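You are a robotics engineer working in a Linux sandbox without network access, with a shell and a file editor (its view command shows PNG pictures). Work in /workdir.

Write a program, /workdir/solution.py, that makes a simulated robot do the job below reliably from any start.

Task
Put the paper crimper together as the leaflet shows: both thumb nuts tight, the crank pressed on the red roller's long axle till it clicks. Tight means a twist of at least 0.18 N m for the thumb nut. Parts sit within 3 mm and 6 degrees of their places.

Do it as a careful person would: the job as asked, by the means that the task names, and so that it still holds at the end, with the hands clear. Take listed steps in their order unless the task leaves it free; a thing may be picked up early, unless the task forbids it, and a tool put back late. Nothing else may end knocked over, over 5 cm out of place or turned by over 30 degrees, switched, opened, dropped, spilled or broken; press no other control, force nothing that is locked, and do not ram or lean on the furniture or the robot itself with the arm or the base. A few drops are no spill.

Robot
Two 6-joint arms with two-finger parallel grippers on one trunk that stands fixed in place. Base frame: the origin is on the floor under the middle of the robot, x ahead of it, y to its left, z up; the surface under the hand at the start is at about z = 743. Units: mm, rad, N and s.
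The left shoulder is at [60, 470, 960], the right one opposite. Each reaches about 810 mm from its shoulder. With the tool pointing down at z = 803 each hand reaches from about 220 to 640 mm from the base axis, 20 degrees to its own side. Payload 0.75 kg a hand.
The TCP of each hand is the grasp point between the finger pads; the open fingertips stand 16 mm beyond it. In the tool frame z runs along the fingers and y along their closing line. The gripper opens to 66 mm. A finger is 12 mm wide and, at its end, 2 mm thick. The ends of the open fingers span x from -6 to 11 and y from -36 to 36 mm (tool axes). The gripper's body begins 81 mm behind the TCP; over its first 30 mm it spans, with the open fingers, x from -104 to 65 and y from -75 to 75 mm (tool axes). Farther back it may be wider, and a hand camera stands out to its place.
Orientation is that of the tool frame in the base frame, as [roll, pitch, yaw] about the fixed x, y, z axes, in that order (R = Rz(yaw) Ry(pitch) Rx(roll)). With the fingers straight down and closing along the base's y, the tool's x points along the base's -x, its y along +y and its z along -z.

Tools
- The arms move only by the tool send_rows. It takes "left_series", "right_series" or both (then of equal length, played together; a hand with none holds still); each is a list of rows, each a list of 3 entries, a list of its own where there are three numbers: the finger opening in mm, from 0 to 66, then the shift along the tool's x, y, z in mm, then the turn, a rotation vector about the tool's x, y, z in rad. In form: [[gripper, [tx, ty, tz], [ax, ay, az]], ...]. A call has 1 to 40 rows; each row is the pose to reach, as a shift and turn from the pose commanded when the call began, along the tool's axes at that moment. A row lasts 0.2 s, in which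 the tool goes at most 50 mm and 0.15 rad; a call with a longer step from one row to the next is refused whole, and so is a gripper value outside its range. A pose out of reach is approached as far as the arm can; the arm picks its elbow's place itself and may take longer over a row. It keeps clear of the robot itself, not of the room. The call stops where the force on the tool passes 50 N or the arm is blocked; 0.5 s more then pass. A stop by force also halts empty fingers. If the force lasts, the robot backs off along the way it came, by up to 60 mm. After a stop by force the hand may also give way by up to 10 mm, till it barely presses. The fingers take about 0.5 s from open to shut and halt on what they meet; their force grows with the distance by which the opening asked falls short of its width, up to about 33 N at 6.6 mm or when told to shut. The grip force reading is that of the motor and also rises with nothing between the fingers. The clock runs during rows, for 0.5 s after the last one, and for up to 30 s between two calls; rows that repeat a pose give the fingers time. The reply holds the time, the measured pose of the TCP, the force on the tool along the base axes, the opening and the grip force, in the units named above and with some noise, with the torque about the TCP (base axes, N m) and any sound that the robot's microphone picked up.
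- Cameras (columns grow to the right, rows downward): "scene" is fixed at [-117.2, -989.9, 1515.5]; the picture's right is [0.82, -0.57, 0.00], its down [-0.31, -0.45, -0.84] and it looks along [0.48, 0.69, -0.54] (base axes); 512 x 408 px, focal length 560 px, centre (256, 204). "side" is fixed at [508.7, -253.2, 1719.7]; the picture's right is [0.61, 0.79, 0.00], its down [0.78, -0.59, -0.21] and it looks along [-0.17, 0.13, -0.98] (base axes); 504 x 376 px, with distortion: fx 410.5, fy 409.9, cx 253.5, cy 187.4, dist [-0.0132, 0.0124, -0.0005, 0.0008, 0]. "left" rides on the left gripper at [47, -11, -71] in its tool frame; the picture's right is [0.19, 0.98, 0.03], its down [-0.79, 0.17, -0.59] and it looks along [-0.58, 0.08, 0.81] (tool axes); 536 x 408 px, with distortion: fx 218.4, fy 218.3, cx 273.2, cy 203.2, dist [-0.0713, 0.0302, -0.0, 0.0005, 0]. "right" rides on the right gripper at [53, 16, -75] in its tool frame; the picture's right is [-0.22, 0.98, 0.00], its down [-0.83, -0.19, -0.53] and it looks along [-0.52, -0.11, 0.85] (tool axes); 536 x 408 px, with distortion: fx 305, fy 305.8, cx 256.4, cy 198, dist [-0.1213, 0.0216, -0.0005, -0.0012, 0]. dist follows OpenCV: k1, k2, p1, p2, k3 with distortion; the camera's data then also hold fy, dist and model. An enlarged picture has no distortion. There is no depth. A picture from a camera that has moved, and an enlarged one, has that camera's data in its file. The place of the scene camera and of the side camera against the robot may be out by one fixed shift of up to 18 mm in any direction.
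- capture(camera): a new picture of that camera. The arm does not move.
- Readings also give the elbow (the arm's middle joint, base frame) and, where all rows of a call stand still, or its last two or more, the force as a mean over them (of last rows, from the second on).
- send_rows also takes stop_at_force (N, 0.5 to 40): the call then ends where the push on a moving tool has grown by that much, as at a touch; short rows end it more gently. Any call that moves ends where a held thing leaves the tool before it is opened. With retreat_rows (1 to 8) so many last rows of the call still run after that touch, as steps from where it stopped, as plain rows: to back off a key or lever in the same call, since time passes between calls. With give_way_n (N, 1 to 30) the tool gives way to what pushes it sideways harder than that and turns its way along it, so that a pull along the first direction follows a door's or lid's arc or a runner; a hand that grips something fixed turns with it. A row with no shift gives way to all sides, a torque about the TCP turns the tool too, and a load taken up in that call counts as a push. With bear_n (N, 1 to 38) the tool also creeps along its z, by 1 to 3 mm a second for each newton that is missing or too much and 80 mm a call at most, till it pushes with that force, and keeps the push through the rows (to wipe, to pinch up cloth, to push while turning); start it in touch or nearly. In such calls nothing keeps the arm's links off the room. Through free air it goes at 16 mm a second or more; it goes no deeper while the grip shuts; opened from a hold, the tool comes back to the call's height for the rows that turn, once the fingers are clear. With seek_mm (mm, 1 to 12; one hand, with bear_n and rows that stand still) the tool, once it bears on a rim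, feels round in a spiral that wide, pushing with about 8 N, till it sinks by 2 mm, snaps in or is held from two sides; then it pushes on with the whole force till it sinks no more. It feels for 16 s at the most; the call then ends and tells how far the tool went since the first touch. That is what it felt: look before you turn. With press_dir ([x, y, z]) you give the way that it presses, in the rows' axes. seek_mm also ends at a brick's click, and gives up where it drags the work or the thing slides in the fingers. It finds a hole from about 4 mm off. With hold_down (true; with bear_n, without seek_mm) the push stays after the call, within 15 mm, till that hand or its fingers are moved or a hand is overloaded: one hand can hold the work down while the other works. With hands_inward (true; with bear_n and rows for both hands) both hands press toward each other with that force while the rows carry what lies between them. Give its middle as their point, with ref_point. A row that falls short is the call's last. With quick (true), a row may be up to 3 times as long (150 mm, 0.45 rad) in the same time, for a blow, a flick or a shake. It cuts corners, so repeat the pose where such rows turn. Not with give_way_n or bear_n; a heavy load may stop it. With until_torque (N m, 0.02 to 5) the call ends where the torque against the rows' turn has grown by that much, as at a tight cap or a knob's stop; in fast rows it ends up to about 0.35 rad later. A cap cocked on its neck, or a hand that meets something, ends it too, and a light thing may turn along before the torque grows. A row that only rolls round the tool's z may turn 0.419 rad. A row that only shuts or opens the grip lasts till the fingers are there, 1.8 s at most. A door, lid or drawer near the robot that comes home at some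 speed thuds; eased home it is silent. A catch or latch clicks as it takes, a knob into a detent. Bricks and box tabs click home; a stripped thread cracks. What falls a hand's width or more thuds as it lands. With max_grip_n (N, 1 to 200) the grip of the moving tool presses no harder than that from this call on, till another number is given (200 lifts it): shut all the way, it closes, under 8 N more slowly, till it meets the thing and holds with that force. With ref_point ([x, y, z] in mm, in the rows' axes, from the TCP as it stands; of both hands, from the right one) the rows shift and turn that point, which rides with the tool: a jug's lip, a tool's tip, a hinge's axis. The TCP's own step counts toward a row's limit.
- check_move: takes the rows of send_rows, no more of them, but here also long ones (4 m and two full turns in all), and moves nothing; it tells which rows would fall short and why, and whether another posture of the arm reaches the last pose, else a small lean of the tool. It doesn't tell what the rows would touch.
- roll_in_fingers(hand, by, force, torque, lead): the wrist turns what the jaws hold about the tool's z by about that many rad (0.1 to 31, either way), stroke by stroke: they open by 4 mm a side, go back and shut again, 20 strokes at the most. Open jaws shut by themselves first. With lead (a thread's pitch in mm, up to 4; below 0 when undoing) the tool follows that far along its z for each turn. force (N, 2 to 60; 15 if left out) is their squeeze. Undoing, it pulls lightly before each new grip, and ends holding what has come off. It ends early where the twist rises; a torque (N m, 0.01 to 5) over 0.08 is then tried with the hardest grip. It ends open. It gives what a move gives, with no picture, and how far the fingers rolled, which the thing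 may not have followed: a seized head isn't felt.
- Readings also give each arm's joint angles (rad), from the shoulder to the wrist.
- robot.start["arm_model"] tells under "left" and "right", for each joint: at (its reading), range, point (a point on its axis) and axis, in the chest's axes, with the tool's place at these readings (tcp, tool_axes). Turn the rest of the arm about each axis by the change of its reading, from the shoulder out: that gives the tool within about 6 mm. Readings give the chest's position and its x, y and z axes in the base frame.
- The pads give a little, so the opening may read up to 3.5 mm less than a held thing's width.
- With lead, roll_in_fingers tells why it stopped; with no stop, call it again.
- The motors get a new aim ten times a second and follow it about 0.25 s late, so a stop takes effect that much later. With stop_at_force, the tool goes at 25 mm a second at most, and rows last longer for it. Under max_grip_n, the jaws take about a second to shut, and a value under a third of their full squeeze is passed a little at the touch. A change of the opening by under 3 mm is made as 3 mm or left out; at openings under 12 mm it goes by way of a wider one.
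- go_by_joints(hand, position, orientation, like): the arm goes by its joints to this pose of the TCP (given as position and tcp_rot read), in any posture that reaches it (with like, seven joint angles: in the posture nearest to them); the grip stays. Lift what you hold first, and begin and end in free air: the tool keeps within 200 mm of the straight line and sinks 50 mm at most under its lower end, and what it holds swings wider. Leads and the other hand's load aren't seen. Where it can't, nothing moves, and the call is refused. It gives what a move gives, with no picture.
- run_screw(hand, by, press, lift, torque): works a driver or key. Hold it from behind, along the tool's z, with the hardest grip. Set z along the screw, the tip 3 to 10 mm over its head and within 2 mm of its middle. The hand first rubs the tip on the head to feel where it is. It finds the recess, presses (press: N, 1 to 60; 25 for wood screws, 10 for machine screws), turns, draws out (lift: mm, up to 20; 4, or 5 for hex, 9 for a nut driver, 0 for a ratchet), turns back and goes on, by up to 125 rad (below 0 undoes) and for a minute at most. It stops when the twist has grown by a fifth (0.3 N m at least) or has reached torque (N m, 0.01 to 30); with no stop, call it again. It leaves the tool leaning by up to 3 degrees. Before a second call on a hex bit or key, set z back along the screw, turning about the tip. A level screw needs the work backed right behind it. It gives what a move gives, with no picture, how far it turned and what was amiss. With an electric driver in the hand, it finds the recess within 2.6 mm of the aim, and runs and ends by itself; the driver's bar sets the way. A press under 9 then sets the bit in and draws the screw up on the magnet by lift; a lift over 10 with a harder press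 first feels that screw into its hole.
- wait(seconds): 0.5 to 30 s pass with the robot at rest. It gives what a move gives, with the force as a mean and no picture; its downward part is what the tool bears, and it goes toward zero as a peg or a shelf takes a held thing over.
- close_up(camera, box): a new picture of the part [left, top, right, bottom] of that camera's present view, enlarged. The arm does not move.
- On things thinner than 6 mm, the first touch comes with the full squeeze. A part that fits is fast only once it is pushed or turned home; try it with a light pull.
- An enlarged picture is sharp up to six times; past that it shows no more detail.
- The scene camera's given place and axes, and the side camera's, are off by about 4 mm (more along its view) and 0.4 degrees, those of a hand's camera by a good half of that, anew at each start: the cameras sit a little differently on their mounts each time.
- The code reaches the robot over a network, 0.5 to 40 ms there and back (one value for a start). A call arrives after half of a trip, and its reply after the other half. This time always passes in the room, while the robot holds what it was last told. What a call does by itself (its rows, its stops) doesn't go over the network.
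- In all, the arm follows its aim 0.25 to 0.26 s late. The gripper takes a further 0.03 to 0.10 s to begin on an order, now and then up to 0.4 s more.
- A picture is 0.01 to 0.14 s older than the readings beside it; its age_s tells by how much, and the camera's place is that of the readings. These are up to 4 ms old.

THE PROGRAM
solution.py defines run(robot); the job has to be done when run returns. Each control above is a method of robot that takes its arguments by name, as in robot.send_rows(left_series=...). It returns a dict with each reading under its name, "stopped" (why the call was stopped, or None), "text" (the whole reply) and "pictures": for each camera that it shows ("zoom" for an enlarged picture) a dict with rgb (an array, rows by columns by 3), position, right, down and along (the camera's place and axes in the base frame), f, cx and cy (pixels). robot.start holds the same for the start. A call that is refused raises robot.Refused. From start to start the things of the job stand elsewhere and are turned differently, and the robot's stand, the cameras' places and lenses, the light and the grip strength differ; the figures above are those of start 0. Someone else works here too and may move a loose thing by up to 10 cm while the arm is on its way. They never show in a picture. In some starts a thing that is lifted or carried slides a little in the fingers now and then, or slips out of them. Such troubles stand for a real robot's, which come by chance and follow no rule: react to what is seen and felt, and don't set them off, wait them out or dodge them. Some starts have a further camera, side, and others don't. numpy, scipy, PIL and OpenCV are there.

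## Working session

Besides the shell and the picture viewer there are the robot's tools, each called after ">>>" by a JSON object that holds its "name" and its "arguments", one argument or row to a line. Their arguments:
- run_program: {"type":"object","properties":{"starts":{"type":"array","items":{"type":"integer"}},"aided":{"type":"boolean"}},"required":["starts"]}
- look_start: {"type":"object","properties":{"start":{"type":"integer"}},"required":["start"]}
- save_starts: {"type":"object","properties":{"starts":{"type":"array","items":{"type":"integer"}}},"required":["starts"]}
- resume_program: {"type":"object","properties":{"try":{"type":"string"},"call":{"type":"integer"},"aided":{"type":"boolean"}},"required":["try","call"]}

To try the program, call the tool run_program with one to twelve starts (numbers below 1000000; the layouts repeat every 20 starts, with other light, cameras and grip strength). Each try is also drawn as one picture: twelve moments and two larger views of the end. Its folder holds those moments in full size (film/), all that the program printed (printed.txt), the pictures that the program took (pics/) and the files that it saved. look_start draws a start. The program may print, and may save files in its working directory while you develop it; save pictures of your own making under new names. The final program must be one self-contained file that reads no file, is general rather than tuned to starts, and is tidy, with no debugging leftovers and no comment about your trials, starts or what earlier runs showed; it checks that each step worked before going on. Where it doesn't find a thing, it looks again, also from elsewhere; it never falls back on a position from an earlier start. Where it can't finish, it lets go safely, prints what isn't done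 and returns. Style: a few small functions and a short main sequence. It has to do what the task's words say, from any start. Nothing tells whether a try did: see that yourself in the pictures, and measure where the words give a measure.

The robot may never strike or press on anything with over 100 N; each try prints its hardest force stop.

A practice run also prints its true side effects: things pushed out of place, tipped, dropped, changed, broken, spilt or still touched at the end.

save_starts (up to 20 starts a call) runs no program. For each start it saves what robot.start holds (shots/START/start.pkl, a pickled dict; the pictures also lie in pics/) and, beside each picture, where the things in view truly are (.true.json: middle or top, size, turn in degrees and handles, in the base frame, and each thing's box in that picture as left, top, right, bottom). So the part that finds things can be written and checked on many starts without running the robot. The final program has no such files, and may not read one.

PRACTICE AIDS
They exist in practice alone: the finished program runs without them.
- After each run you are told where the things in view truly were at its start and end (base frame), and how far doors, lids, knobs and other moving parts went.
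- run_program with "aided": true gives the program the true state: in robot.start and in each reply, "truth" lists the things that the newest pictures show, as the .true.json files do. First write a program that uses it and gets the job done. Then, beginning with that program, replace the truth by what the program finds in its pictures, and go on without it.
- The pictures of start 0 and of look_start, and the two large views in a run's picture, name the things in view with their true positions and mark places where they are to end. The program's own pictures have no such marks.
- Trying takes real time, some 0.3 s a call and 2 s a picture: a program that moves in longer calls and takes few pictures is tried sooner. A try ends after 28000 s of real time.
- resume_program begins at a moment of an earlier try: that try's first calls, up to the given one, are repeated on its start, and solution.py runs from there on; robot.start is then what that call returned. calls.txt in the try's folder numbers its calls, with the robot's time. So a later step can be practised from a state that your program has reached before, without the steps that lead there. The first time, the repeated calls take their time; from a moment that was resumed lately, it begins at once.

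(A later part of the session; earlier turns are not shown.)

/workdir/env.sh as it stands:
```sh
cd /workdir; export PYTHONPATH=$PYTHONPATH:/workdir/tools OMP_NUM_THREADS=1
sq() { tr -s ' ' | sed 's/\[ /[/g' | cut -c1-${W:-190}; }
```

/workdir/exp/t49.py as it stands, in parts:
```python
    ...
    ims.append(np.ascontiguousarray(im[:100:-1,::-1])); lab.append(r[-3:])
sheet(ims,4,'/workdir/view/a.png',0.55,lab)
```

```bash
. /workdir/env.sh; cd /workdir; cp -r src src_041; cat src/a_geometry.py src/b_shapes.py src/c_vision.py src/d_filter.py
```

```text
"""Assembles the paper crimper: rollers, bearing blocks, bridge, thumb nuts, crank.

Every part has a small solid model whose edges are fitted to the hand cameras' pictures. One Kalman filter turns
these fits into the parts' poses, the kit's size and the arms' own errors. Units: mm, rad, N.
"""
import itertools
import re
from contextlib import suppress
from dataclasses import dataclass
from functools import cached_property, lru_cache
from types import SimpleNamespace

import cv2
import numpy as np
from numpy.linalg import inv, norm
from scipy import ndimage
from scipy.spatial import ConvexHull

# ---------------------------------------------------------------------------------------------------- geometry

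X, Y, Z = np.eye(3)


def unit(v):
    return v / np.maximum(norm(v, axis=-1, keepdims=True), 1e-9)


def shift(*p):
    T = np.eye(4)
    T[:3, 3] = np.hstack(p)
    return T


def turn(v):
    T = np.eye(4)
    T[:3, :3] = cv2.Rodrigues(np.array(v, float))[0]
    return T


def turn_vector(T):
    return cv2.Rodrigues(np.ascontiguousarray(T[:3, :3]))[0].ravel()


def placed(T, p):
    """The pose with T's orientation at the point p."""
    return shift(p - T[:3, 3]) @ T


def carry(T, points):
    return points @ T[:3, :3].T + T[:3, 3]


def nudged(T, step):
    return T @ shift(step[:3]) @ turn(step[3:])


def gap(A, B):
    """The shift and turn, along A's own axes, that lead from A to B."""
    D = inv(A) @ B
    return np.r_[D[:3, 3], turn_vector(D)]


def swing(a, b):
    """The least turn that takes the direction a to b."""
    axis = np.cross(a, b)
    return turn(unit(axis) * np.arctan2(norm(axis), np.dot(a, b)))


def heading(v):
    return np.arctan2(v[..., 1], v[..., 0])


def around(count, span=2 * np.pi):
    return np.arange(count) * span / count


def face_up(face):
    return turn(np.pi * X) if face[2] < -0.999 else swing(face, Z)
# ------------------------------------------------------------------------------------------------------ shapes

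TEAL, RED, YELLOW, BRASS, ORANGE, BLACK, WHITE, STEEL, HOLE = range(9)
FAR = 20.0


def box(paint, xs, ys, zs):
    return paint, np.array(list(itertools.product(xs, ys, zs)), float)


def lathe(paint, axis, profile, at=(0, 0), sides=20):
    """A solid of revolution about the x (0) or z (2) axis; profile lists (place along the axis, radius)."""
    a = around(sides) + np.pi / sides
    rings = [np.c_[at[0] + r * np.cos(a), at[1] + r * np.sin(a), np.full(sides, h)] for h, r in profile]
    return paint, np.roll(np.vstack(rings), axis + 1, axis=1)


class Shape:
    """A union of painted convex solids. Its edges are sampled at that spacing and are true to about that grain."""

    def __init__(self, solids, spacing=2.5, grain=0.25):
        self.spacing, self.grain = spacing, grain
        self.paints = np.array([paint for paint, _ in solids])
        self.hulls = [ConvexHull(corners) for _, corners in solids]
        self.planes = [np.unique(hull.equations.round(5), axis=0) for hull in self.hulls]
        self.corners = np.vstack([corners for _, corners in solids])
        self.radius = norm(self.corners, axis=1).max()

    def distances(self, points):
        """About how far each point (row) lies outside each solid (column)."""
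        return np.stack([(points @ f[:, :3].T + f[:, 3]).max(1) for f in self.planes], 1)

    def entries(self, eye, points, grow=0.0):
        """Where the ray from eye (0) through each point (1) enters each solid; inf where it misses."""
        found = []
        for f in self.planes:
            start, rate = f[:, :3] @ eye + f[:, 3] - grow, (points - eye) @ f[:, :3].T + 1e-12
            t = -start / rate
            first, last = np.where(rate < 0, t, 0).max(1), np.where(rate > 0, t, np.inf).min(1)
            found.append(np.where(first < last, first, np.inf))
        return np.stack(found, 1)

    @cached_property
    def edges(self):
        """Points along all edges, each with its direction, the normals of its two faces and its solid."""
        rows = []
        for k, hull in enumerate(self.hulls):
            normals = hull.equations[:, :3]
            for (a, corner), b in np.ndenumerate(hull.neighbors):
                if a < b and normals[a] @ normals[b] < 0.9999:
                    p, q = hull.points[np.delete(hull.simplices[a], corner)]
                    n = max(1, round(norm(q - p) / self.spacing))
                    rows += [np.r_[p + (q - p) * (i + 0.5) / n, unit(q - p), normals[a], normals[b], k] for i in range(n)]
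        rows = np.array(rows)
        rows = rows[(self.distances(rows[:, :3]) < 0.05).sum(1) == 1]
        return *np.split(rows[:, :12], 4, axis=1), rows[:, 12].astype(int)

    @cached_property
    def dots(self):
        points = np.vstack([self.corners, self.edges[0]])
        return points[np.unique(points // (1.6 * self.spacing), axis=0, return_index=True)[1]]

    def nearest(self, points):
        """How near the points come, up to FAR."""
        near = ((points > self.corners.min(0) - FAR) & (points < self.corners.max(0) + FAR)).all(1)
        return self.distances(points[near]).min(initial=FAR) if near.any() else FAR

    def outline(self, eye):
        """The edge points that show from eye, with their directions, outward normals and paints."""
        points, along, one, other, solid = self.edges
        sight = unit(eye - points)
        a, b = (sight * one).sum(1), (sight * other).sum(1)
        crease = (np.minimum(a, b) > 0.15) & ((one * other).sum(1) < 0.5)
        keep = np.flatnonzero(((a * b < 0) | crease) & (np.abs((sight * along).sum(1)) < 0.97))
        entries = self.entries(eye, points[keep])
        entries[np.arange(len(keep)), solid[keep]] = np.inf
        keep = keep[entries.min(1) > 1]
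        out = unit(np.cross(along[keep], sight[keep]))
        out *= np.sign((out * (one + other)[keep]).sum(1))[:, None]
        return points[keep], along[keep], out, self.paints[solid[keep]]

    def paint_seen(self, eye, points):
        entries = self.entries(eye, points)
        return np.where(np.isfinite(entries.min(1)), self.paints[entries.argmin(1)], -1)


def clearance(one, others):
    """The room, up to FAR, between a body (a shape with its pose) and other bodies."""
    (shape, pose), room = one, FAR
    for other, there in others:
        T = inv(pose) @ there
        if norm(T[:3, 3]) < shape.radius + other.radius + FAR:
            room = min(room, shape.nearest(carry(T, other.dots)), other.nearest(carry(inv(T), shape.dots)))
    return room


def behind(bodies, eye, points):
    """Which of the points some body hides from the eye."""
    found = np.zeros(len(points), bool)
    for shape, pose in bodies:
        start, ends = carry(inv(pose), eye), carry(inv(pose), points)
        near = norm(np.cross(unit(ends - start), start), axis=1) < shape.radius + 2
        if near.any():
            found[near] |= (abs(shape.entries(start, ends[near], 1.0) - 0.52) < 0.48).any(1)
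    return found


# The kit at its nominal size. In the frame x runs along the rollers to the crank's side, the shelf is at -y.
UPRIGHT_X, STUD_Y, POST_TOP, STUD_TOP, RED_Z, YELLOW_Z = 66.0, 11.9, 112.6, 134.5, 54.0, 84.0
BRIDGE_TOP, THREAD = 120.8, 5.8
FINGERTIP = (16.0, (-2.0, 8.0), (0.0, 1.7))


def frame_shape():
    solids = [box(TEAL, (-79.8, 79.8), (-49.6, 49.6), (0, 11)), box(WHITE, (-52.2, 52.2), (-50.1, -18.8), (64.5, 66)),
              box(WHITE, (-45, 45), (-40, -36.5), (8, 65))]
    for side in (-1, 1):
        xs = (60.2 * side, 71.9 * side)
        stud = ((POST_TOP - 1, 2.9), (STUD_TOP - 0.8, 2.9), (STUD_TOP, 2.2))
        solids += [box(TEAL, xs, (-7, 7), (8, 49.8)), lathe(STEEL, 2, stud, (UPRIGHT_X * side, STUD_Y * side), 12)]
        for y in (-1, 1):
            flare = [(x, y * width, z) for x in xs for width, z in ((18.3, 49.5), (30.2, 10), (15, 10))]
            solids += [box(TEAL, xs, (4.5 * y, 18.3 * y), (8, POST_TOP)), (TEAL, np.array(flare))]
    return Shape(solids, 3.5)


def roller_shape(paint, axle_end):
    return Shape([lathe(paint, 0, ((-54.3, 13.8), (-53.3, 15.4), (53.3, 15.4), (54.3, 13.8))),
                  lathe(STEEL, 0, ((-57.3, 7.8), (57.3, 7.8)), sides=12), lathe(STEEL, 0, ((-74.6, 3.8), (axle_end, 3.8)), sides=12)], 1.8)


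def block_shape():
    flanges = [box(BRASS, (6.7 * side, 9.25 * side), (-8.85, 8.85), (-6.15, 12.15)) for side in (-1, 1)]
    return Shape(flanges + [box(BRASS, (-6.9, 6.9), (-3.85, 3.85), (-12.2, 12.15))], 1.2)


def bridge_shape():
    holes = [lathe(HOLE, 2, ((-4.1, 3.7), (4.1, 3.7)), (UPRIGHT_X * side, STUD_Y * side), 16) for side in (-1, 1)]
    return Shape([box(TEAL, (-78, 78), (-20, 20), (-4, 4))] + holes)


def nut_shape():
    return Shape([lathe(BLACK, 2, ((-2.5, 12.2), (-1.8, 12.9), (6.3, 12.9), (7, 12.2)), sides=40),
                  lathe(BLACK, 2, ((-7, 8), (-1, 8))), lathe(HOLE, 2, ((-7.1, 3.4), (7.1, 3.4)))], 1.5, 0.5)


def crank_shape():
    """The origin is the hub's middle; its bore opens to -x and the knob stands off along y."""
    knob = ((13, 5), (15.6, 9), (37.5, 9), (40, 6.5))
    hub = [lathe(STEEL, 0, ((-10, 9), (10.3, 9))), lathe(HOLE, 0, ((-10.1, 4.1), (-9, 4.1)), sides=16)]
    return Shape(hub + [box(STEEL, (7.4, 10.3), (3, 34), (-5, 5)), lathe(ORANGE, 0, ((7.4, 5), (14, 5)), (34, 0), 12),
                        lathe(ORANGE, 0, knob, (34, 0))], 1.5)


def finger_solids(width, profile):
    """Both fingers; profile lists places along the tool's z with their spans in x and, from the opening, in y."""
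    return [(BLACK, np.array([(x, side * (width / 2 + y), z) for z, xs, ys in profile for x in xs for y in ys]))
            for side in (-1, 1)]


@lru_cache
def hand_shape(width, camera):
    fingers = finger_solids(width, (FINGERTIP, (-50, (-26, 22), (5, 31)), (-78, (-26, 22), (5, 31))))
    body = [box(BLACK, (-28, 28), (-75, 75), (-102, -77)), box(BLACK, (-104, -20), (-25, 25), (-150, -98)),
            box(BLACK, (-35, 35), (-35, 35), (-235, -100))]
    housing = carry(nudged(np.eye(4), camera), box(BLACK, (-12, 12), (-12, 12), (-24, -1))[1])
    return Shape(fingers + body + [(BLACK, housing)], 4)
# ------------------------------------------------------------------------------------------------------ vision

# Weights on log red, green and blue that make a paint stand out from the board and the table.
TINTS = {TEAL: (-1, 1, 0), RED: (1, -1, 0), YELLOW: (0, 1, -1), BRASS: (0.2, 0.8, -1), ORANGE: (1, -0.3, -0.7),
         BLACK: (0, 0, -1)}
HUES = {TEAL: 3.1, RED: -0.1, YELLOW: -1.45, BRASS: -1.1, ORANGE: -0.8}


class View:
    """A picture without distortion. Poses of shapes are given in its camera's axes."""

    def __init__(self, picture):
        self.rgb = picture["rgb"].astype(np.float32) + 15
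        self.size = np.array(self.rgb.shape[1::-1])
        self.f, self.centre = picture["f"], np.array([picture["cx"], picture["cy"]]) - 0.5
        self.logs = np.log(cv2.GaussianBlur(self.rgb, (0, 0), 0.8))

    @cached_property
    def colour_bins(self):
        r, g, b = np.moveaxis(self.logs, 2, 0)
        bins = ((r - g) * 16 + 24, (b - g) * 16 + 24, (self.logs.max(2) - 2.7) * 7)
        return np.ravel_multi_index([x.astype(int) for x in bins], (48, 48, 21), mode="clip").astype(np.float32)

    def pixels(self, points):
        return self.centre + self.f * points[..., :2] / np.maximum(points[..., 2:], 1e-3)

    def rays(self, pixels):
        return np.concatenate([(pixels - self.centre) / self.f, np.ones(pixels.shape[:-1] + (1,))], -1)

    def holds(self, pixels):
        return ((pixels > 3) & (pixels < self.size - 4)).all(-1)

    def tint(self, paint):
        return self.logs @ np.float32(TINTS[paint])


def sample(image, pixels, how=cv2.INTER_LINEAR):
    return cv2.remap(image, pixels.astype(np.float32), None, how, borderMode=cv2.BORDER_REPLICATE)


def contour(view, shape, T, hidden, most=360):
    """The shape's edge points in the picture, with their normals and the pixels that a mm makes across them."""
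    points, along, out, paints = shape.outline(inv(T)[:3, 3])
    keep = np.flatnonzero(view.holds(view.pixels(carry(T, points))) & ~hidden(carry(T, points)))
    shown = len(keep) / max(len(points), 1)
    keep = keep[np.linspace(0, len(keep) - 1, min(most, len(keep))).astype(int)]
    points, along, out = points[keep], along[keep], out[keep]
    at = view.pixels(carry(T, points))
    tangent = unit(view.pixels(carry(T, points + 0.1 * along)) - at)
    normal = tangent[:, ::-1] * (1, -1)
    gain = 10 * ((view.pixels(carry(T, points + 0.1 * out)) - at) * normal).sum(1)
    return SimpleNamespace(at=at, tangent=tangent, normal=normal * np.sign(gain)[:, None], gain=np.abs(gain), shown=shown,
                           paints=paints[keep], jacobian=np.c_[out, np.cross(points, out)] * np.abs(gain)[:, None])


def across(edge, offsets):
    return edge.at[:, None] + offsets[:, None] * edge.normal[:, None]


def has_paint(view, edge, paint):
    """Tells whether the picture shows about that paint just inside the contour."""
    logs = sample(view.logs, across(edge, np.array([-5.0])))[edge.paints == paint, 0]
    colour = np.median(logs[:, ::2] - logs[:, 1:2], axis=0) if len(logs) else np.zeros(2)
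    return norm(colour) < 0.2 if paint == BLACK else np.cos(heading(colour) - HUES[paint]) > 0.8


def paint_odds(view, shape, T, edge, lines, width):
    """How likely each pixel of the lines shows its edge's paint, by the colours on both sides of the contour."""
    probes = across(edge, np.array([-3 * width - 2, -width - 2, -1.5, 2, width + 3, 3 * width + 4]))
    back = inv(T)
    seen = shape.paint_seen(back[:3, 3], carry(back, view.rays(probes).reshape(-1, 3))).reshape(-1, 6)
    known, asked = (sample(view.colour_bins, p, cv2.INTER_NEAREST).astype(int) for p in (probes, lines))
    odds = np.zeros(asked.shape)
    for paint in np.unique(edge.paints):
        own = edge.paints == paint
        counts = [np.bincount(known[own][side], minlength=48 * 48 * 21) / max(side.sum(), 1)
                  for side in (seen[own] == paint, seen[own] != paint)]
        blur = (0, 1.5, 1.5, 4) if paint < BLACK else (0, 1, 1, 1)
        inner, outer = ndimage.gaussian_filter(np.reshape(counts, (2, 48, 48, 21)), blur, truncate=3).reshape(2, -1)
        odds[own] = (inner[asked[own]] + 3e-6) / (inner[asked[own]] + outer[asked[own]] + 1e-5)
    return odds, seen[:, 3] != edge.paints


def edge_candidates(view, shape, T, edge, width):
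    """Adds to the contour the colour steps that lie across it: their offsets and how well they suit."""
    step = width / 2
    offsets = np.arange(-13, 14) * step
    lines = across(edge, offsets)
    image = cv2.GaussianBlur(view.rgb, (0, 0), max(0.7, 0.35 * width))
    before, on, after = (sample(image, lines + k * width * edge.tangent[:, None]) for k in (-1, 0, 1))
    colours = (before + on + after) / 3
    slope = norm(np.gradient(colours, axis=1), axis=2)
    left, right = np.roll(slope, 1, 1), np.roll(slope, -1, 1)
    peak = (slope >= left) & (slope > right) & (np.abs(offsets) <= 8 * step)
    edge.offsets = offsets + peak * step * 0.5 * (left - right) / np.minimum(left - 2 * slope + right, -1e-6)
    contrast = np.maximum(slope - 0.3 * norm(after - before, axis=2), 0) / colours.mean(2)
    odds, edge.outer = paint_odds(view, shape, T, edge, lines, width)
    odds = ndimage.uniform_filter1d(odds, 3, axis=1)
    inside, outside = np.roll(odds, 3, 1), np.roll(odds, -3, 1)
    suits = inside * np.where(edge.outer[:, None], 1.03 - outside, 0.25 * outside)
    edge.scores = peak * suits ** 2 * contrast / (contrast + 0.03)


def fit(view, shape, start, expected, spread, hidden, width):
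    """Draws the shape from start onto the picture's edges, given the pose expected and its covariance.

    Blur may swell the whole outline a little. Gives the pose, the information that the edges add, the share of the
    outline that shows and how much of that is met.
    """
    T, prior, last = start, inv(spread), False
    while True:
        edge = contour(view, shape, T, hidden)
        if len(edge.at) < 15:
            return SimpleNamespace(pose=T, information=0 * prior, shown=0.0, met=0.0)
        finest = max(1.0, shape.grain * np.median(edge.gain))
        width = max(width, finest)
        edge_candidates(view, shape, T, edge, width)
        J, step, swell, off = edge.jacobian, np.zeros(6), 0, gap(expected, T)
        for reach in (2, 1.5, 1, 1, 1, 1):
            pull = edge.scores * np.exp(-0.5 * ((edge.offsets - (J @ step + swell)[:, None]) / (reach * width)) ** 2)
            support = pull.sum(1) / (pull.sum(1) + 0.1)
            misses = (pull * edge.offsets).sum(1) / (pull.sum(1) + 1e-9)
            weights = support * min(1, 60 / (support.sum() + 1)) / (width * finest)
            shares = weights / (weights.sum() + finest ** -2)
            weighted = (J - shares @ J).T * weights
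            information = weighted @ J
            step = np.linalg.solve(information + prior, weighted @ misses - prior @ off)
            swell = shares @ (misses - J @ step)
        T = nudged(T, step)
        if last:
            met = (support * edge.outer).sum() / max(edge.outer.sum(), 10)
            return SimpleNamespace(pose=T, information=information, shown=edge.shown, met=met, edge=edge)
        last, width = width == finest, 0.6 * width


def spots(view, paint, radius, allowed, count):
    """The rows and columns about which a patch of that radius stands out most in the paint's tint."""
    tint = view.tint(paint)
    tint = np.maximum(tint, np.median(tint[allowed]) + 0.15)
    response = cv2.GaussianBlur(tint, (0, 0), 0.5 * radius) - cv2.GaussianBlur(tint, (0, 0), 1.5 * radius)
    dy, dx = np.gradient(response)
    (yy, xy), xx = np.gradient(dy), np.gradient(dx, axis=1)
    roundness = np.clip(4 * (xx * yy - xy ** 2) / ((xx + yy) ** 2 + 1e-12), 0, 1)
    ranks = response * (roundness ** 0.5 if paint >= BRASS else 1)
    peaks = (response == ndimage.maximum_filter(response, int(1.5 * radius) + 1)) & (ranks > 0.06) & allowed
    return [tuple(cell) for cell in np.argwhere(peaks)[np.argsort(-ranks[peaks])[:count]]]


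def slide(view, shape, paint, poses, hidden, reach):
    """Shifts each pose across the picture to where the paint's outline suits best; gives them best first."""
    grid = np.array(list(itertools.product(np.linspace(-reach, reach, 21), repeat=2)))
    margin = max(2.0, reach / 10)
    tint, found = cv2.GaussianBlur(view.tint(paint), (0, 0), margin / 2), []
    for T in poses:
        edge, back = contour(view, shape, T, hidden, 150), inv(T)
        inner, outer = edge.at - margin * edge.normal, edge.at + margin * edge.normal
        a, b = (shape.paint_seen(back[:3, 3], carry(back, view.rays(p))) == paint for p in (inner, outer))
        sign = a.astype(float) - b
        if sign.any():
            steps = sample(tint, inner + grid[:, None]) - sample(tint, outer + grid[:, None])
            scores = np.tanh(steps / 0.25) @ sign / (np.abs(sign).sum() + 5)
            middle = edge.at.mean(0)
            found.append((scores.max(), swing(view.rays(middle), view.rays(middle + grid[scores.argmax()])) @ T))
    return [T for _, T in sorted(found, key=lambda item: -item[0])]
# -------------------------------------------------------------------------------------------------- estimation


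class Belief:
    """A Kalman filter over all that is uncertain. Each owner keeps its slice of the vector x."""

    def __init__(self):
        self.x, self.P = np.zeros(0), np.zeros((0, 0))

    def add(self, sigmas):
        at = slice(len(self.x), len(self.x) + len(sigmas))
        self.x, self.P = np.pad(self.x, (0, len(sigmas))), np.pad(self.P, (0, len(sigmas)))
        self.P[at, at] = np.diag(np.square(sigmas))
        return at

    def slope(self, function):
        x, value, columns = self.x, function(), []
        for self.x in x + 2e-4 * np.eye(len(x)):
            columns.append((function() - value) / 2e-4)
        self.x = x
        return np.array(columns).T

    def spread(self, pose):
        """The covariance of pose(), along its own axes."""
        now = pose()
        J = self.slope(lambda: gap(now, pose()))
        return J @ self.P @ J.T

    def learn(self, misfit):
        """Takes in that each entry of misfit() should be zero, give or take one."""
        before = self.x
        for _ in range(2):
            J = self.slope(misfit)
            gain = self.P @ J.T @ inv(J @ self.P @ J.T + np.eye(len(J)))
            self.x = before + gain @ (J @ (self.x - before) - misfit())
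        rest = np.eye(len(self.x)) - gain @ J
        self.P = rest @ self.P @ rest.T + gain @ gain.T

    def replace(self, at, function):
        F = np.eye(len(self.x))
        F[at] = self.slope(function)
        self.x[at], self.P = function(), F @ self.P @ F.T

    def fade(self, at, keep, spread):
        """Keeps only that share of what is known about a slice and fills up with the covariance given."""
        self.x[at] *= keep
        self.P[at] *= keep
        self.P[:, at] *= keep
        self.P[at, at] += (1 - keep ** 2) * spread


def doubt(mm, rad):
    return np.diag(np.square(np.r_[np.ones(3) * mm, np.ones(3) * rad]))


def axial_doubt(axis, across, along, spin, tilt):
    """A pose's covariance that sets one of its directions apart."""
    own = np.outer(axis, axis)
    return np.kron(np.diag([across, tilt]) ** 2, np.eye(3) - own) + np.kron(np.diag([along, spin]) ** 2, own)


def level_doubt(pose, across, height, yaw, tilt):
    return axial_doubt(pose[2, :3], across, height, yaw, tilt)
```

```bash
. /workdir/env.sh; cd /workdir; sed -n 40,200p src/g_bench.py; awk 'length>120{n++} length>130{m++} END{print n,m}' src/*.py; cat tools/build.py; python -m pyflakes --version; python -m black --version
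```

```text
        return 0.96 + self.belief.x[self.size][0]

    def sized(self, pose):
        return pose @ np.diag([self.scale()] * 3 + [1])

    def heart(self, part):
        return carry(self.sized(part.pose()), np.array(part.kind.heart))

    def seen_from(self, arm, pose):
        """A pose in the camera's axes, measured in the kit's own millimetres."""
        T = inv(arm.camera()) @ pose
        return placed(T, T[:3, 3] / self.scale())

    def bodies(self, *but):
        parts = [(part.shape, self.sized(part.pose())) for part in self.parts if part.found and part not in but]
        return parts + [body for arm in self.arms if arm not in but for body in arm.bodies(arm.pose(), arm.width)]

    def cover(self, arm, *but):
        """A test of which points, as seen_from gives them, lie behind something."""
        camera, bodies = self.sized(arm.camera()), self.bodies(*but)
        return lambda points: behind(bodies, camera[:3, 3], carry(camera, points))

    def free_room(self, part, overhang=0):
        """How far each cell of the grid is from the board's edge and from anything on it but this part."""
        def footprint(other):
            return cv2.convexHull(np.int32(cells(carry(self.sized(other.pose()), other.shape.corners)).round()))
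        free = np.uint8(self.board.bare | (self.board.inside < 12))
        if part.bearer is self.board:
            cv2.polylines(cv2.fillConvexPoly(free, footprint(part), 1), [footprint(part)], True, 1, 7)
        for other in self.parts:
            if other.found and other.bearer is self.board and other is not part:
                cv2.fillConvexPoly(free, footprint(other), 0)
        return CELL * ndimage.distance_transform_edt(free & (self.board.inside > -overhang))

    def take_in(self, relative, found, expected, spread, trust=1.0):
        """Learns from a fit of the pose relative() that began with this expectation."""
        values, axes = np.linalg.eigh(found.information)
        weights = axes.T[values > 1e-4] * np.sqrt(values[values > 1e-4, None])
        pull = np.linalg.pinv(weights.T) @ np.linalg.solve(spread, gap(expected, found.pose))
        self.belief.learn(lambda: trust ** 0.5 * (weights @ gap(found.pose, relative()) - pull))

    def calibrate(self, arm):
        """Learns from the fingertips how the camera sits on its hand; tells whether they showed well enough."""
        def relative():
            return inv(arm.eye())
        tips = Shape(finger_solids(arm.width, (FINGERTIP, (-24, (-16.2, 15.9), (4.0, 19.8)))), 1.0)
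        expected, spread = relative(), self.belief.spread(relative)
        view = arm.zoom(carry(expected, box(BLACK, (-15, 20), (-45, 45), (-12, 22))[1]))
        found = fit(view, tips, expected, expected, spread, lambda points: carry(arm.eye(), points)[:, 2] < -18, 10)
        if found.met > 0.6:
            found.information = inv(inv(found.information) + doubt(0.2, 0.006))
            self.take_in(relative, found, expected, spread)
        return found.met > 0.6

    def track(self, arm, part):
        """Measures a part near where it is believed to be. Tells whether it is there, or None if that doesn't show."""
        def relative():
            return self.seen_from(arm, part.pose())
        expected, tight, hidden = relative(), self.belief.spread(relative), self.cover(arm, part)
        slack = level_doubt(part.pose(), 4, 1, 0.1, 0.01) if part.bearer is self.board else doubt(3, 0.08)
        blur, px = np.sqrt(np.trace(tight[:3, :3]) / 3), 1 / norm(expected[:3, 3])
        corners = carry(expected, part.shape.corners)
        view = arm.zoom(np.vstack([corners + (2 * blur + 10) * side for side in (X, -X, Y, -Y)]))
        px *= view.f
        starts = [(expected, 0.6 * blur + 0.4), (expected, 0.6 * blur + 1.6)]
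        starts += [(T, 1.5) for T in slide(view, part.shape, part.kind.paint, [expected], hidden, (2.5 * blur + 8) * px)]
        fits = [fit(view, part.shape, T, expected, tight + slack, hidden, width * px) for T, width in starts]
        found = fits[np.argmax([found.met - 0.04 * k for k, found in enumerate(fits)])]
        if found.met < 0.48 or found.shown < 0.08:
            return False if fits[0].shown > 0.15 and fits[0].met < 0.34 else None
        if part.kind.spin is not None:
            found.information[3 + part.kind.spin] = found.information[:, 3 + part.kind.spin] = 0
        trust = part.kind.trust * min(1, 0.04 + 4 * np.mean(found.edge.paints != STEEL))  # Steel mirrors the board.
        off, information = gap(expected, found.pose), trust * found.information
        if off @ np.linalg.solve(np.eye(6) + information @ tight, information @ off) > 25:
            part.loosen(slack + np.outer(off, off))
        self.take_in(relative, found, expected, tight + slack, trust)
        return True

    def rate(self, arm, part, poses, left_out=lambda points: False):
        """How well the picture shows the part at each of these poses; some of its points may be left out."""
        seen, hidden = [self.seen_from(arm, T) for T in poses], self.cover(arm, part)
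        view = arm.zoom(np.vstack([carry(T, 1.1 * part.shape.corners) for T in seen]))
        return [fit(view, part.shape, T, T, doubt(1.5, 0.02), lambda p: hidden(p) | left_out(carry(inv(T), p)),
                    1.5 * view.f / T[2, 3]).met for T in seen]

    def orient(self, arm, part):
        """Finds out which way round a part lies that looks nearly the same after half a turn; tells whether that showed."""
        poses = turned(part.pose(), Z, 2)
        kept, reverse = self.rate(arm, part, poses, lambda points: part.shape.distances(points * (-1, -1, 1)).min(1) < 1)
        if reverse > max(kept + 0.3, 0.58):
            part.assume(part.bearer, poses[1], level_doubt(poses[1], 3, 0.5, 0.03, 0.003))
            return True
        return kept > max(reverse + 0.3, 0.58 if part is self.frame else 0.4)

    def examine(self, arm, part, point):
        """The best fit of a part that lies in any way with its heart near the point."""
        kind, camera, hidden = part.kind, arm.camera(), self.cover(arm, part)
        middle = self.seen_from(arm, shift(point))[:3, 3]
        span = norm(part.shape.corners - kind.heart, axis=1).max()
        view = arm.zoom(middle + (1.2 * span + 15) * np.array([X, -X, Y, -Y]))
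        px, starts = view.f / middle[2], [self.seen_from(arm, part.pose())] if part.found else []
        for face, reach in itertools.product(kind.faces[:4], (max(0.5 * span, 10), 2.5)[:1 + part.found]):
            lying = [shift(point) @ turn(yaw * Z) @ face_up(face) for yaw in kind.yaws]
            poses = [self.seen_from(arm, T) @ shift(-np.array(kind.heart)) for T in lying]
            poses = poses[:1] if kind.spin is not None and face[kind.spin] else poses
            starts += slide(view, part.shape, kind.paint, poses, hidden, px * reach)[:len(poses) // 4 + 1]
        tilt = 0.25 if self.aloft(part, point) else 0.03
        fits = [fit(view, part.shape, T, T, level_doubt(camera @ T, 15, 10, 0.3, tilt), hidden, 0.05 * span * px + 1)
                for T in starts]
        fits = [found for found in fits if found.met and has_paint(view, found.edge, kind.paint)]
        return max(fits, key=lambda found: found.met + 0.02 * ((camera @ found.pose)[2, 2] > 0.7),
                   default=SimpleNamespace(met=0))

    def aloft(self, part, points):
        """At which of these points the part would lie on the frame."""
        within = (abs(carry(inv(self.sized(self.frame.pose())), points)) < FRAME.shape.corners.max(0) + 3)[..., :2].all(-1)
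        return within & (self.frame.found and part is not self.frame)

    def adopt(self, arm, part, found):
        """Takes a part to lie as that fit shows it. The bridge may lie on rests; what is beside the board lies lower."""
        pose = arm.camera() @ placed(found.pose, found.pose[:3, 3] * self.scale())
        if self.aloft(part, pose[:3, 3]):
            height, tilt = 20, 0.2
        else:
            flat = part is self.frame or part is not self.bridge and lookup(self.board.inside, pose[:3, 3]) > 15
            pose, (height, tilt) = self.resting(part, pose), (0.3, 0.003) if flat else (6, 0.04)
        part.assume(self.board, pose, level_doubt(pose, 50, height, 0.5, tilt))
        self.take_in(lambda: self.seen_from(arm, part.pose()), found, found.pose, np.eye(6), 0.2 * part.kind.trust)
        for twin in self.twins(part):
            twin.found &= twin.bearer is not self.board or norm(self.heart(twin) - self.heart(part)) > 28

    def resting(self, part, pose):
        """The nearest pose in which the part lies flat on the board."""
        face = max(part.kind.faces, key=lambda face: pose[2, :3] @ face)
        pose = placed(swing(pose[:3, :3] @ face, Z) @ pose, pose[:3, 3])
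        pose[2, 3] = self.board.pose()[2, 3] - self.scale() * (part.shape.corners @ face).min()
        return pose

    def lay(self, part):
        """Takes a part to have been let go on the board."""
        pose = self.resting(part, part.pose())
        part.assume(self.board, pose, level_doubt(pose, 3, 0.3, 0.06, 0.003))
44 5
import sys,glob
src='\n\n'.join(open(f).read() for f in sorted(glob.glob('/workdir/src/[a-z]_*.py')))
if len(sys.argv)>1:
    src+=open('/workdir/tools/dev.py').read()
    for f in sys.argv[1:]:
        if f.endswith('.pkl'):
            import base64,zlib; src+='\n_SNAP=%r\n'%base64.b64encode(open(f,'rb').read())
        elif f!='dev': src+='\n'+open(f).read()
    src+='\nrun=_wrap(run)\n'
compile(src,'solution.py','exec')
open('/workdir/solution.py','w').write(src)
print(len(src.split('\n')),'lines')
python3.13: No module named pyflakes
python3.13: No module named black
```

```bash
. /workdir/env.sh; cd /workdir; awk 'length>120{print FILENAME":"FNR": "$0}' src/*.py; cat > exp/t67.py <<'E'
import cv2,glob,numpy as np
from scipy import ndimage
tiles={}
for d in sorted(glob.glob('/workdir/runs/0[2-4]*_start*/')):
    s=int(d.rstrip('/').split('start')[1]); im=cv2.imread(d+'pics/000_scene.png')
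    if im is None: continue
    f=im.astype(float); white=(f.min(2)>0.8*f.max(2))&(f.min(2)>np.percentile(f.min(2),88))
    teal=(f[...,1]>1.3*f[...,2])
    sc=ndimage.uniform_filter(white.astype(float),90)*np.minimum(ndimage.uniform_filter((teal&ndimage.binary_dilation(white,iterations=3)).astype(float),90),0.03)
    y,x=np.unravel_index(sc.argmax(),sc.shape); P=cv2.copyMakeBorder(im,140,140,140,140,0)[y:y+280,x+20:x+260].copy()
    cv2.putText(P,str(s),(2,16),0,0.6,(0,0,255),2); tiles[s%20]=cv2.resize(P,None,fx=1.3,fy=1.3,interpolation=cv2.INTER_CUBIC)
T=[tiles[k] for k in sorted(tiles)]; T+=[0*T[0]]*(-len(T)%5)
cv2.imwrite('/workdir/view/a.png',np.vstack([np.hstack(T[i:i+5]) for i in range(0,len(T),5)]))
E
python exp/t67.py
```

```text
src/b_shapes.py:53:                     rows += [np.r_[p + (q - p) * (i + 0.5) / n, unit(q - p), normals[a], normals[b], k] for i in range(n)]
src/b_shapes.py:129:                   lathe(STEEL, 0, ((-57.3, 7.8), (57.3, 7.8)), sides=12), lathe(STEEL, 0, ((-74.6, 3.8), (axle_end, 3.8)), sides=12)], 1.8)
src/c_vision.py:52:     return SimpleNamespace(at=at, tangent=tangent, normal=normal * np.sign(gain)[:, None], gain=np.abs(gain), shown=shown,
src/e_arm.py:121:         pixels = np.clip((self.lens["cx"], self.lens["cy"]) + self.lens["f"] * flat * (1 + k1 * r2 + k2 * r2 ** 2), 0, size)
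src/e_arm.py:163:         """Learns from a free move, which took the joints from start in these senses, how far their aims have to lead."""
src/e_arm.py:202:         """Presses with that force on what the hand touches. Where that is to slide, friction opposes the joints' motion."""
src/e_arm.py:204:         aim = self.q + self.lead + torques / STIFFNESS + FRICTION * np.tanh(motion / 0.0005 if sliding else torques / 1000)
src/e_arm.py:216:         """Gives an absolute command close by. After it the aim is known again, which seeking and any arm's stop shift."""
src/f_parts.py:48:              holds=[((0, 0, 8), X, 18.5, 0), ((0, 0, 0), Z, 24.4, 0), ((6, 0, 3), Y, 17.7, ROUGH), ((-6, 0, 3), Y, 17.7, ROUGH),
src/f_parts.py:52:               holds=[((x, 0, z), turn(tilt * X + yaw * Z)[:3, 1], 40 + 18 * abs(yaw), np.abs([x, z, tilt, yaw]) @ (0.05, 0.4, 14, 10))
src/f_parts.py:53:                      for x in (0, -14, 14) for z in (0, 3.5) for tilt in (0, -0.13, 0.13) for yaw in (0, -0.45, 0.45)], depth=7,
src/f_parts.py:54:               seats=turned(shift((POST_TOP + 4.1) * Z), Z, 2), entry=STUD_TOP - POST_TOP, ends=BOTH_ENDS, leans=((-0.5, 0, 0.5), (0,)))
src/f_parts.py:56:            holds=[((0, 0, z), turn(angle * Z)[:3, 0], 26, toll) for z, toll in ((2, 0), (-1.5, 2)) for angle in around(6, np.pi)],
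src/f_parts.py:59:              holds=round_holds((-4.5,), 18, 24, 2) + [((22, 34, 0), Y, 18, ROUGH), ((0, 0, 0), X, 20.3, 1.5 * ROUGH)], depth=4.5,
src/f_parts.py:60:              seats=turned(shift(88, 0, RED_Z), X, 24), way=(1, 0, 0), entry=16.5, leans=((0.58,), (-0.3, 0, 0.3)), bend=1.05)
src/f_parts.py:95: LEAFLET = Shape([(WHITE, np.array([(x + 0.65 * z, y, z) for x in (0, 100) for y in (-48, 48) for z in (-115, 115)]))], 15)
src/f_parts.py:110:     """The purple board: its height, its outline and where it is bare. The leaflet leans somewhere behind its far edge."""
src/f_parts.py:130:         patches, count = ndimage.label(ndimage.binary_dilation(ndimage.binary_opening(self.bare, iterations=3), iterations=2))
src/g_bench.py:11:         kinds = {"frame": FRAME, "red roller": RED_ROLLER, "yellow roller": YELLOW_ROLLER, "bridge": BRIDGE, "crank": CRANK,
src/g_bench.py:105:         starts += [(T, 1.5) for T in slide(view, part.shape, part.kind.paint, [expected], hidden, (2.5 * blur + 8) * px)]
src/g_bench.py:127:         """Finds out which way round a part lies that looks nearly the same after half a turn; tells whether that showed."""
src/g_bench.py:129:         kept, reverse = self.rate(arm, part, poses, lambda points: part.shape.distances(points * (-1, -1, 1)).min(1) < 1)
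src/g_bench.py:156:         within = (abs(carry(inv(self.sized(self.frame.pose())), points)) < FRAME.shape.corners.max(0) + 3)[..., :2].all(-1)
src/g_bench.py:160:         """Takes a part to lie as that fit shows it. The bridge may lie on rests; what is beside the board lies lower."""
src/h_moving.py:34:     """Takes the hand through free air to a pose, its haven for the work that follows; as a rule with the other arm parked."""
src/h_moving.py:67:     things = bench.bodies(*bench.arms, *but) + bench.board.walls() + [(other.hand(other.width), tool) for tool in busy[:1]]
src/h_moving.py:102:     """Takes in a camera's whole view: the bare board, and the parts that are missing. Higher up, they lie on the frame."""
src/h_moving.py:129:     """Looks over the board, beginning at the first points, until these parts are found, but not at the spurned points."""
src/i_planning.py:18:             found.append((tool @ shift(-2.5, 0, kind.depth - FINGERTIP[0]), bench.scale() * width, toll + 3 * camera_ahead))
src/i_planning.py:26:     seats = [side @ placed(seat, bench.scale() * seat[:3, 3]) for side in turned(np.eye(4), Z, 1 + len(twins)) for seat in part.kind.seats]
src/i_planning.py:32:     anchors = [(300, y, 0) for y in (-110, 0, 110)] + [(x, side * y, 0) for x, y in ((320, 330), (470, 220)) for side in (-1, 1)]
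src/i_planning.py:45:     """How awkward it is to work at these tool poses, coming in against lifts, best with the elbow bent at least that much."""
src/i_planning.py:74:     for there in [shift(d * unit(lift)) @ tool for d in (0, 10, 5, 20, 40)] + [tool @ shift(-d * Z) for d in (10, 25, HOVER)]:
src/i_planning.py:97:     """The first move on the part's easiest way to its seat: straight there, or to a place where it can be gripped anew."""
src/i_planning.py:99:     rests, seats, frame = np.array([part.pose(), *free_places(bench, part)]), free_seats(bench, part), bench.frame.pose()
src/i_planning.py:102:     extras = tolls + np.vstack([footing(bench, part, rests, tools, widths), [np.where(tolls < ROUGH, 0, np.inf)] * len(seats)])
src/i_planning.py:125:     leaning = [shift(seat) @ swing(Z, np.array([x, y, 1])) @ turn(np.pi * Y) @ shift(-10 * Z) for x, y in itertools.product(*kind.leans)]
src/i_planning.py:150:     """The toll on passing through each pose (row, column, yaw) of a coarse grid, by how near the frame comes to things."""
src/i_planning.py:167:         return bench.board.pose() @ shift(GRID[STRIDE * cell[0], STRIDE * cell[1]]) @ turn(around(YAW_STEPS)[cell[2]] * Z)
src/j_skills.py:41:     """Grips a part; the fingers centre and square it. On a loose one they come down as steeply as their plane allows."""
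src/j_skills.py:159:     eye = stand_by(bench, arm, part, frame.pose() @ shift(entry * way) @ seat, [tool_at(entry + h) for h in (0, -entry, HOVER)])
src/j_skills.py:218:     """Presses the held crank on, ever harder, till it clicks. If it doesn't, or slides in the fingers, it is eased back."""
src/j_skills.py:293:         if part.found and part.bearer is bench.frame and sits(bench, part, np.linspace(0, THREAD * (part.kind is NUT), 3)):
src/j_skills.py:370:     tool = cheapest(tools, costs + 10 * abs(tips), lambda tool: room(arm, tool, OPEN, scene) > 3, "place to set it down")[ WARN:0@1.558] global loadsave.cpp:275 findDecoder imread_('/workdir/runs/024_start178/pics/000_scene.png'): can't open/read file: check file path/integrity
[ WARN:0@1.558] global loadsave.cpp:275 findDecoder imread_('/workdir/runs/025_start178/pics/000_scene.png'): can't open/read file: check file path/integrity
[ WARN:0@1.559] global loadsave.cpp:275 findDecoder imread_('/workdir/runs/026_start168/pics/000_scene.png'): can't open/read file: check file path/integrity
[ WARN:0@1.559] global loadsave.cpp:275 findDecoder imread_('/workdir/runs/027_start171/pics/000_scene.png'): can't open/read file: check file path/integrity
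[ WARN:0@1.559] global loadsave.cpp:275 findDecoder imread_('/workdir/runs/028_start163/pics/000_scene.png'): can't open/read file: check file path/integrity
[ WARN:0@2.041] global loadsave.cpp:275 findDecoder imread_('/workdir/runs/030_start180/pics/000_scene.png'): can't open/read file: check file path/integrity
[ WARN:0@2.516] global loadsave.cpp:275 findDecoder imread_('/workdir/runs/032_start219/pics/000_scene.png'): can't open/read file: check file path/integrity
[ WARN:0@2.516] global loadsave.cpp:275 findDecoder imread_('/workdir/runs/033_start200/pics/000_scene.png'): can't open/read file: check file path/integrity
[ WARN:0@2.517] global loadsave.cpp:275 findDecoder imread_('/workdir/runs/034_start215/pics/000_scene.png'): can't open/read file: check file path/integrity
[ WARN:0@2.517] global loadsave.cpp:275 findDecoder imread_('/workdir/runs/035_start215/pics/000_scene.png'): can't open/read file: check file path/integrity
[ WARN:0@2.517] global loadsave.cpp:275 findDecoder imread_('/workdir/runs/036_start215/pics/000_scene.png'): can't open/read file: check file path/integrity
[ WARN:0@2.517] global loadsave.cpp:275 findDecoder imread_('/workdir/runs/037_start215/pics/000_scene.png'): can't open/read file: check file path/integrity
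[ WARN:0@2.517] global loadsave.cpp:275 findDecoder imread_('/workdir/runs/038_start215/pics/000_scene.png'): can't open/read file: check file path/integrity
```

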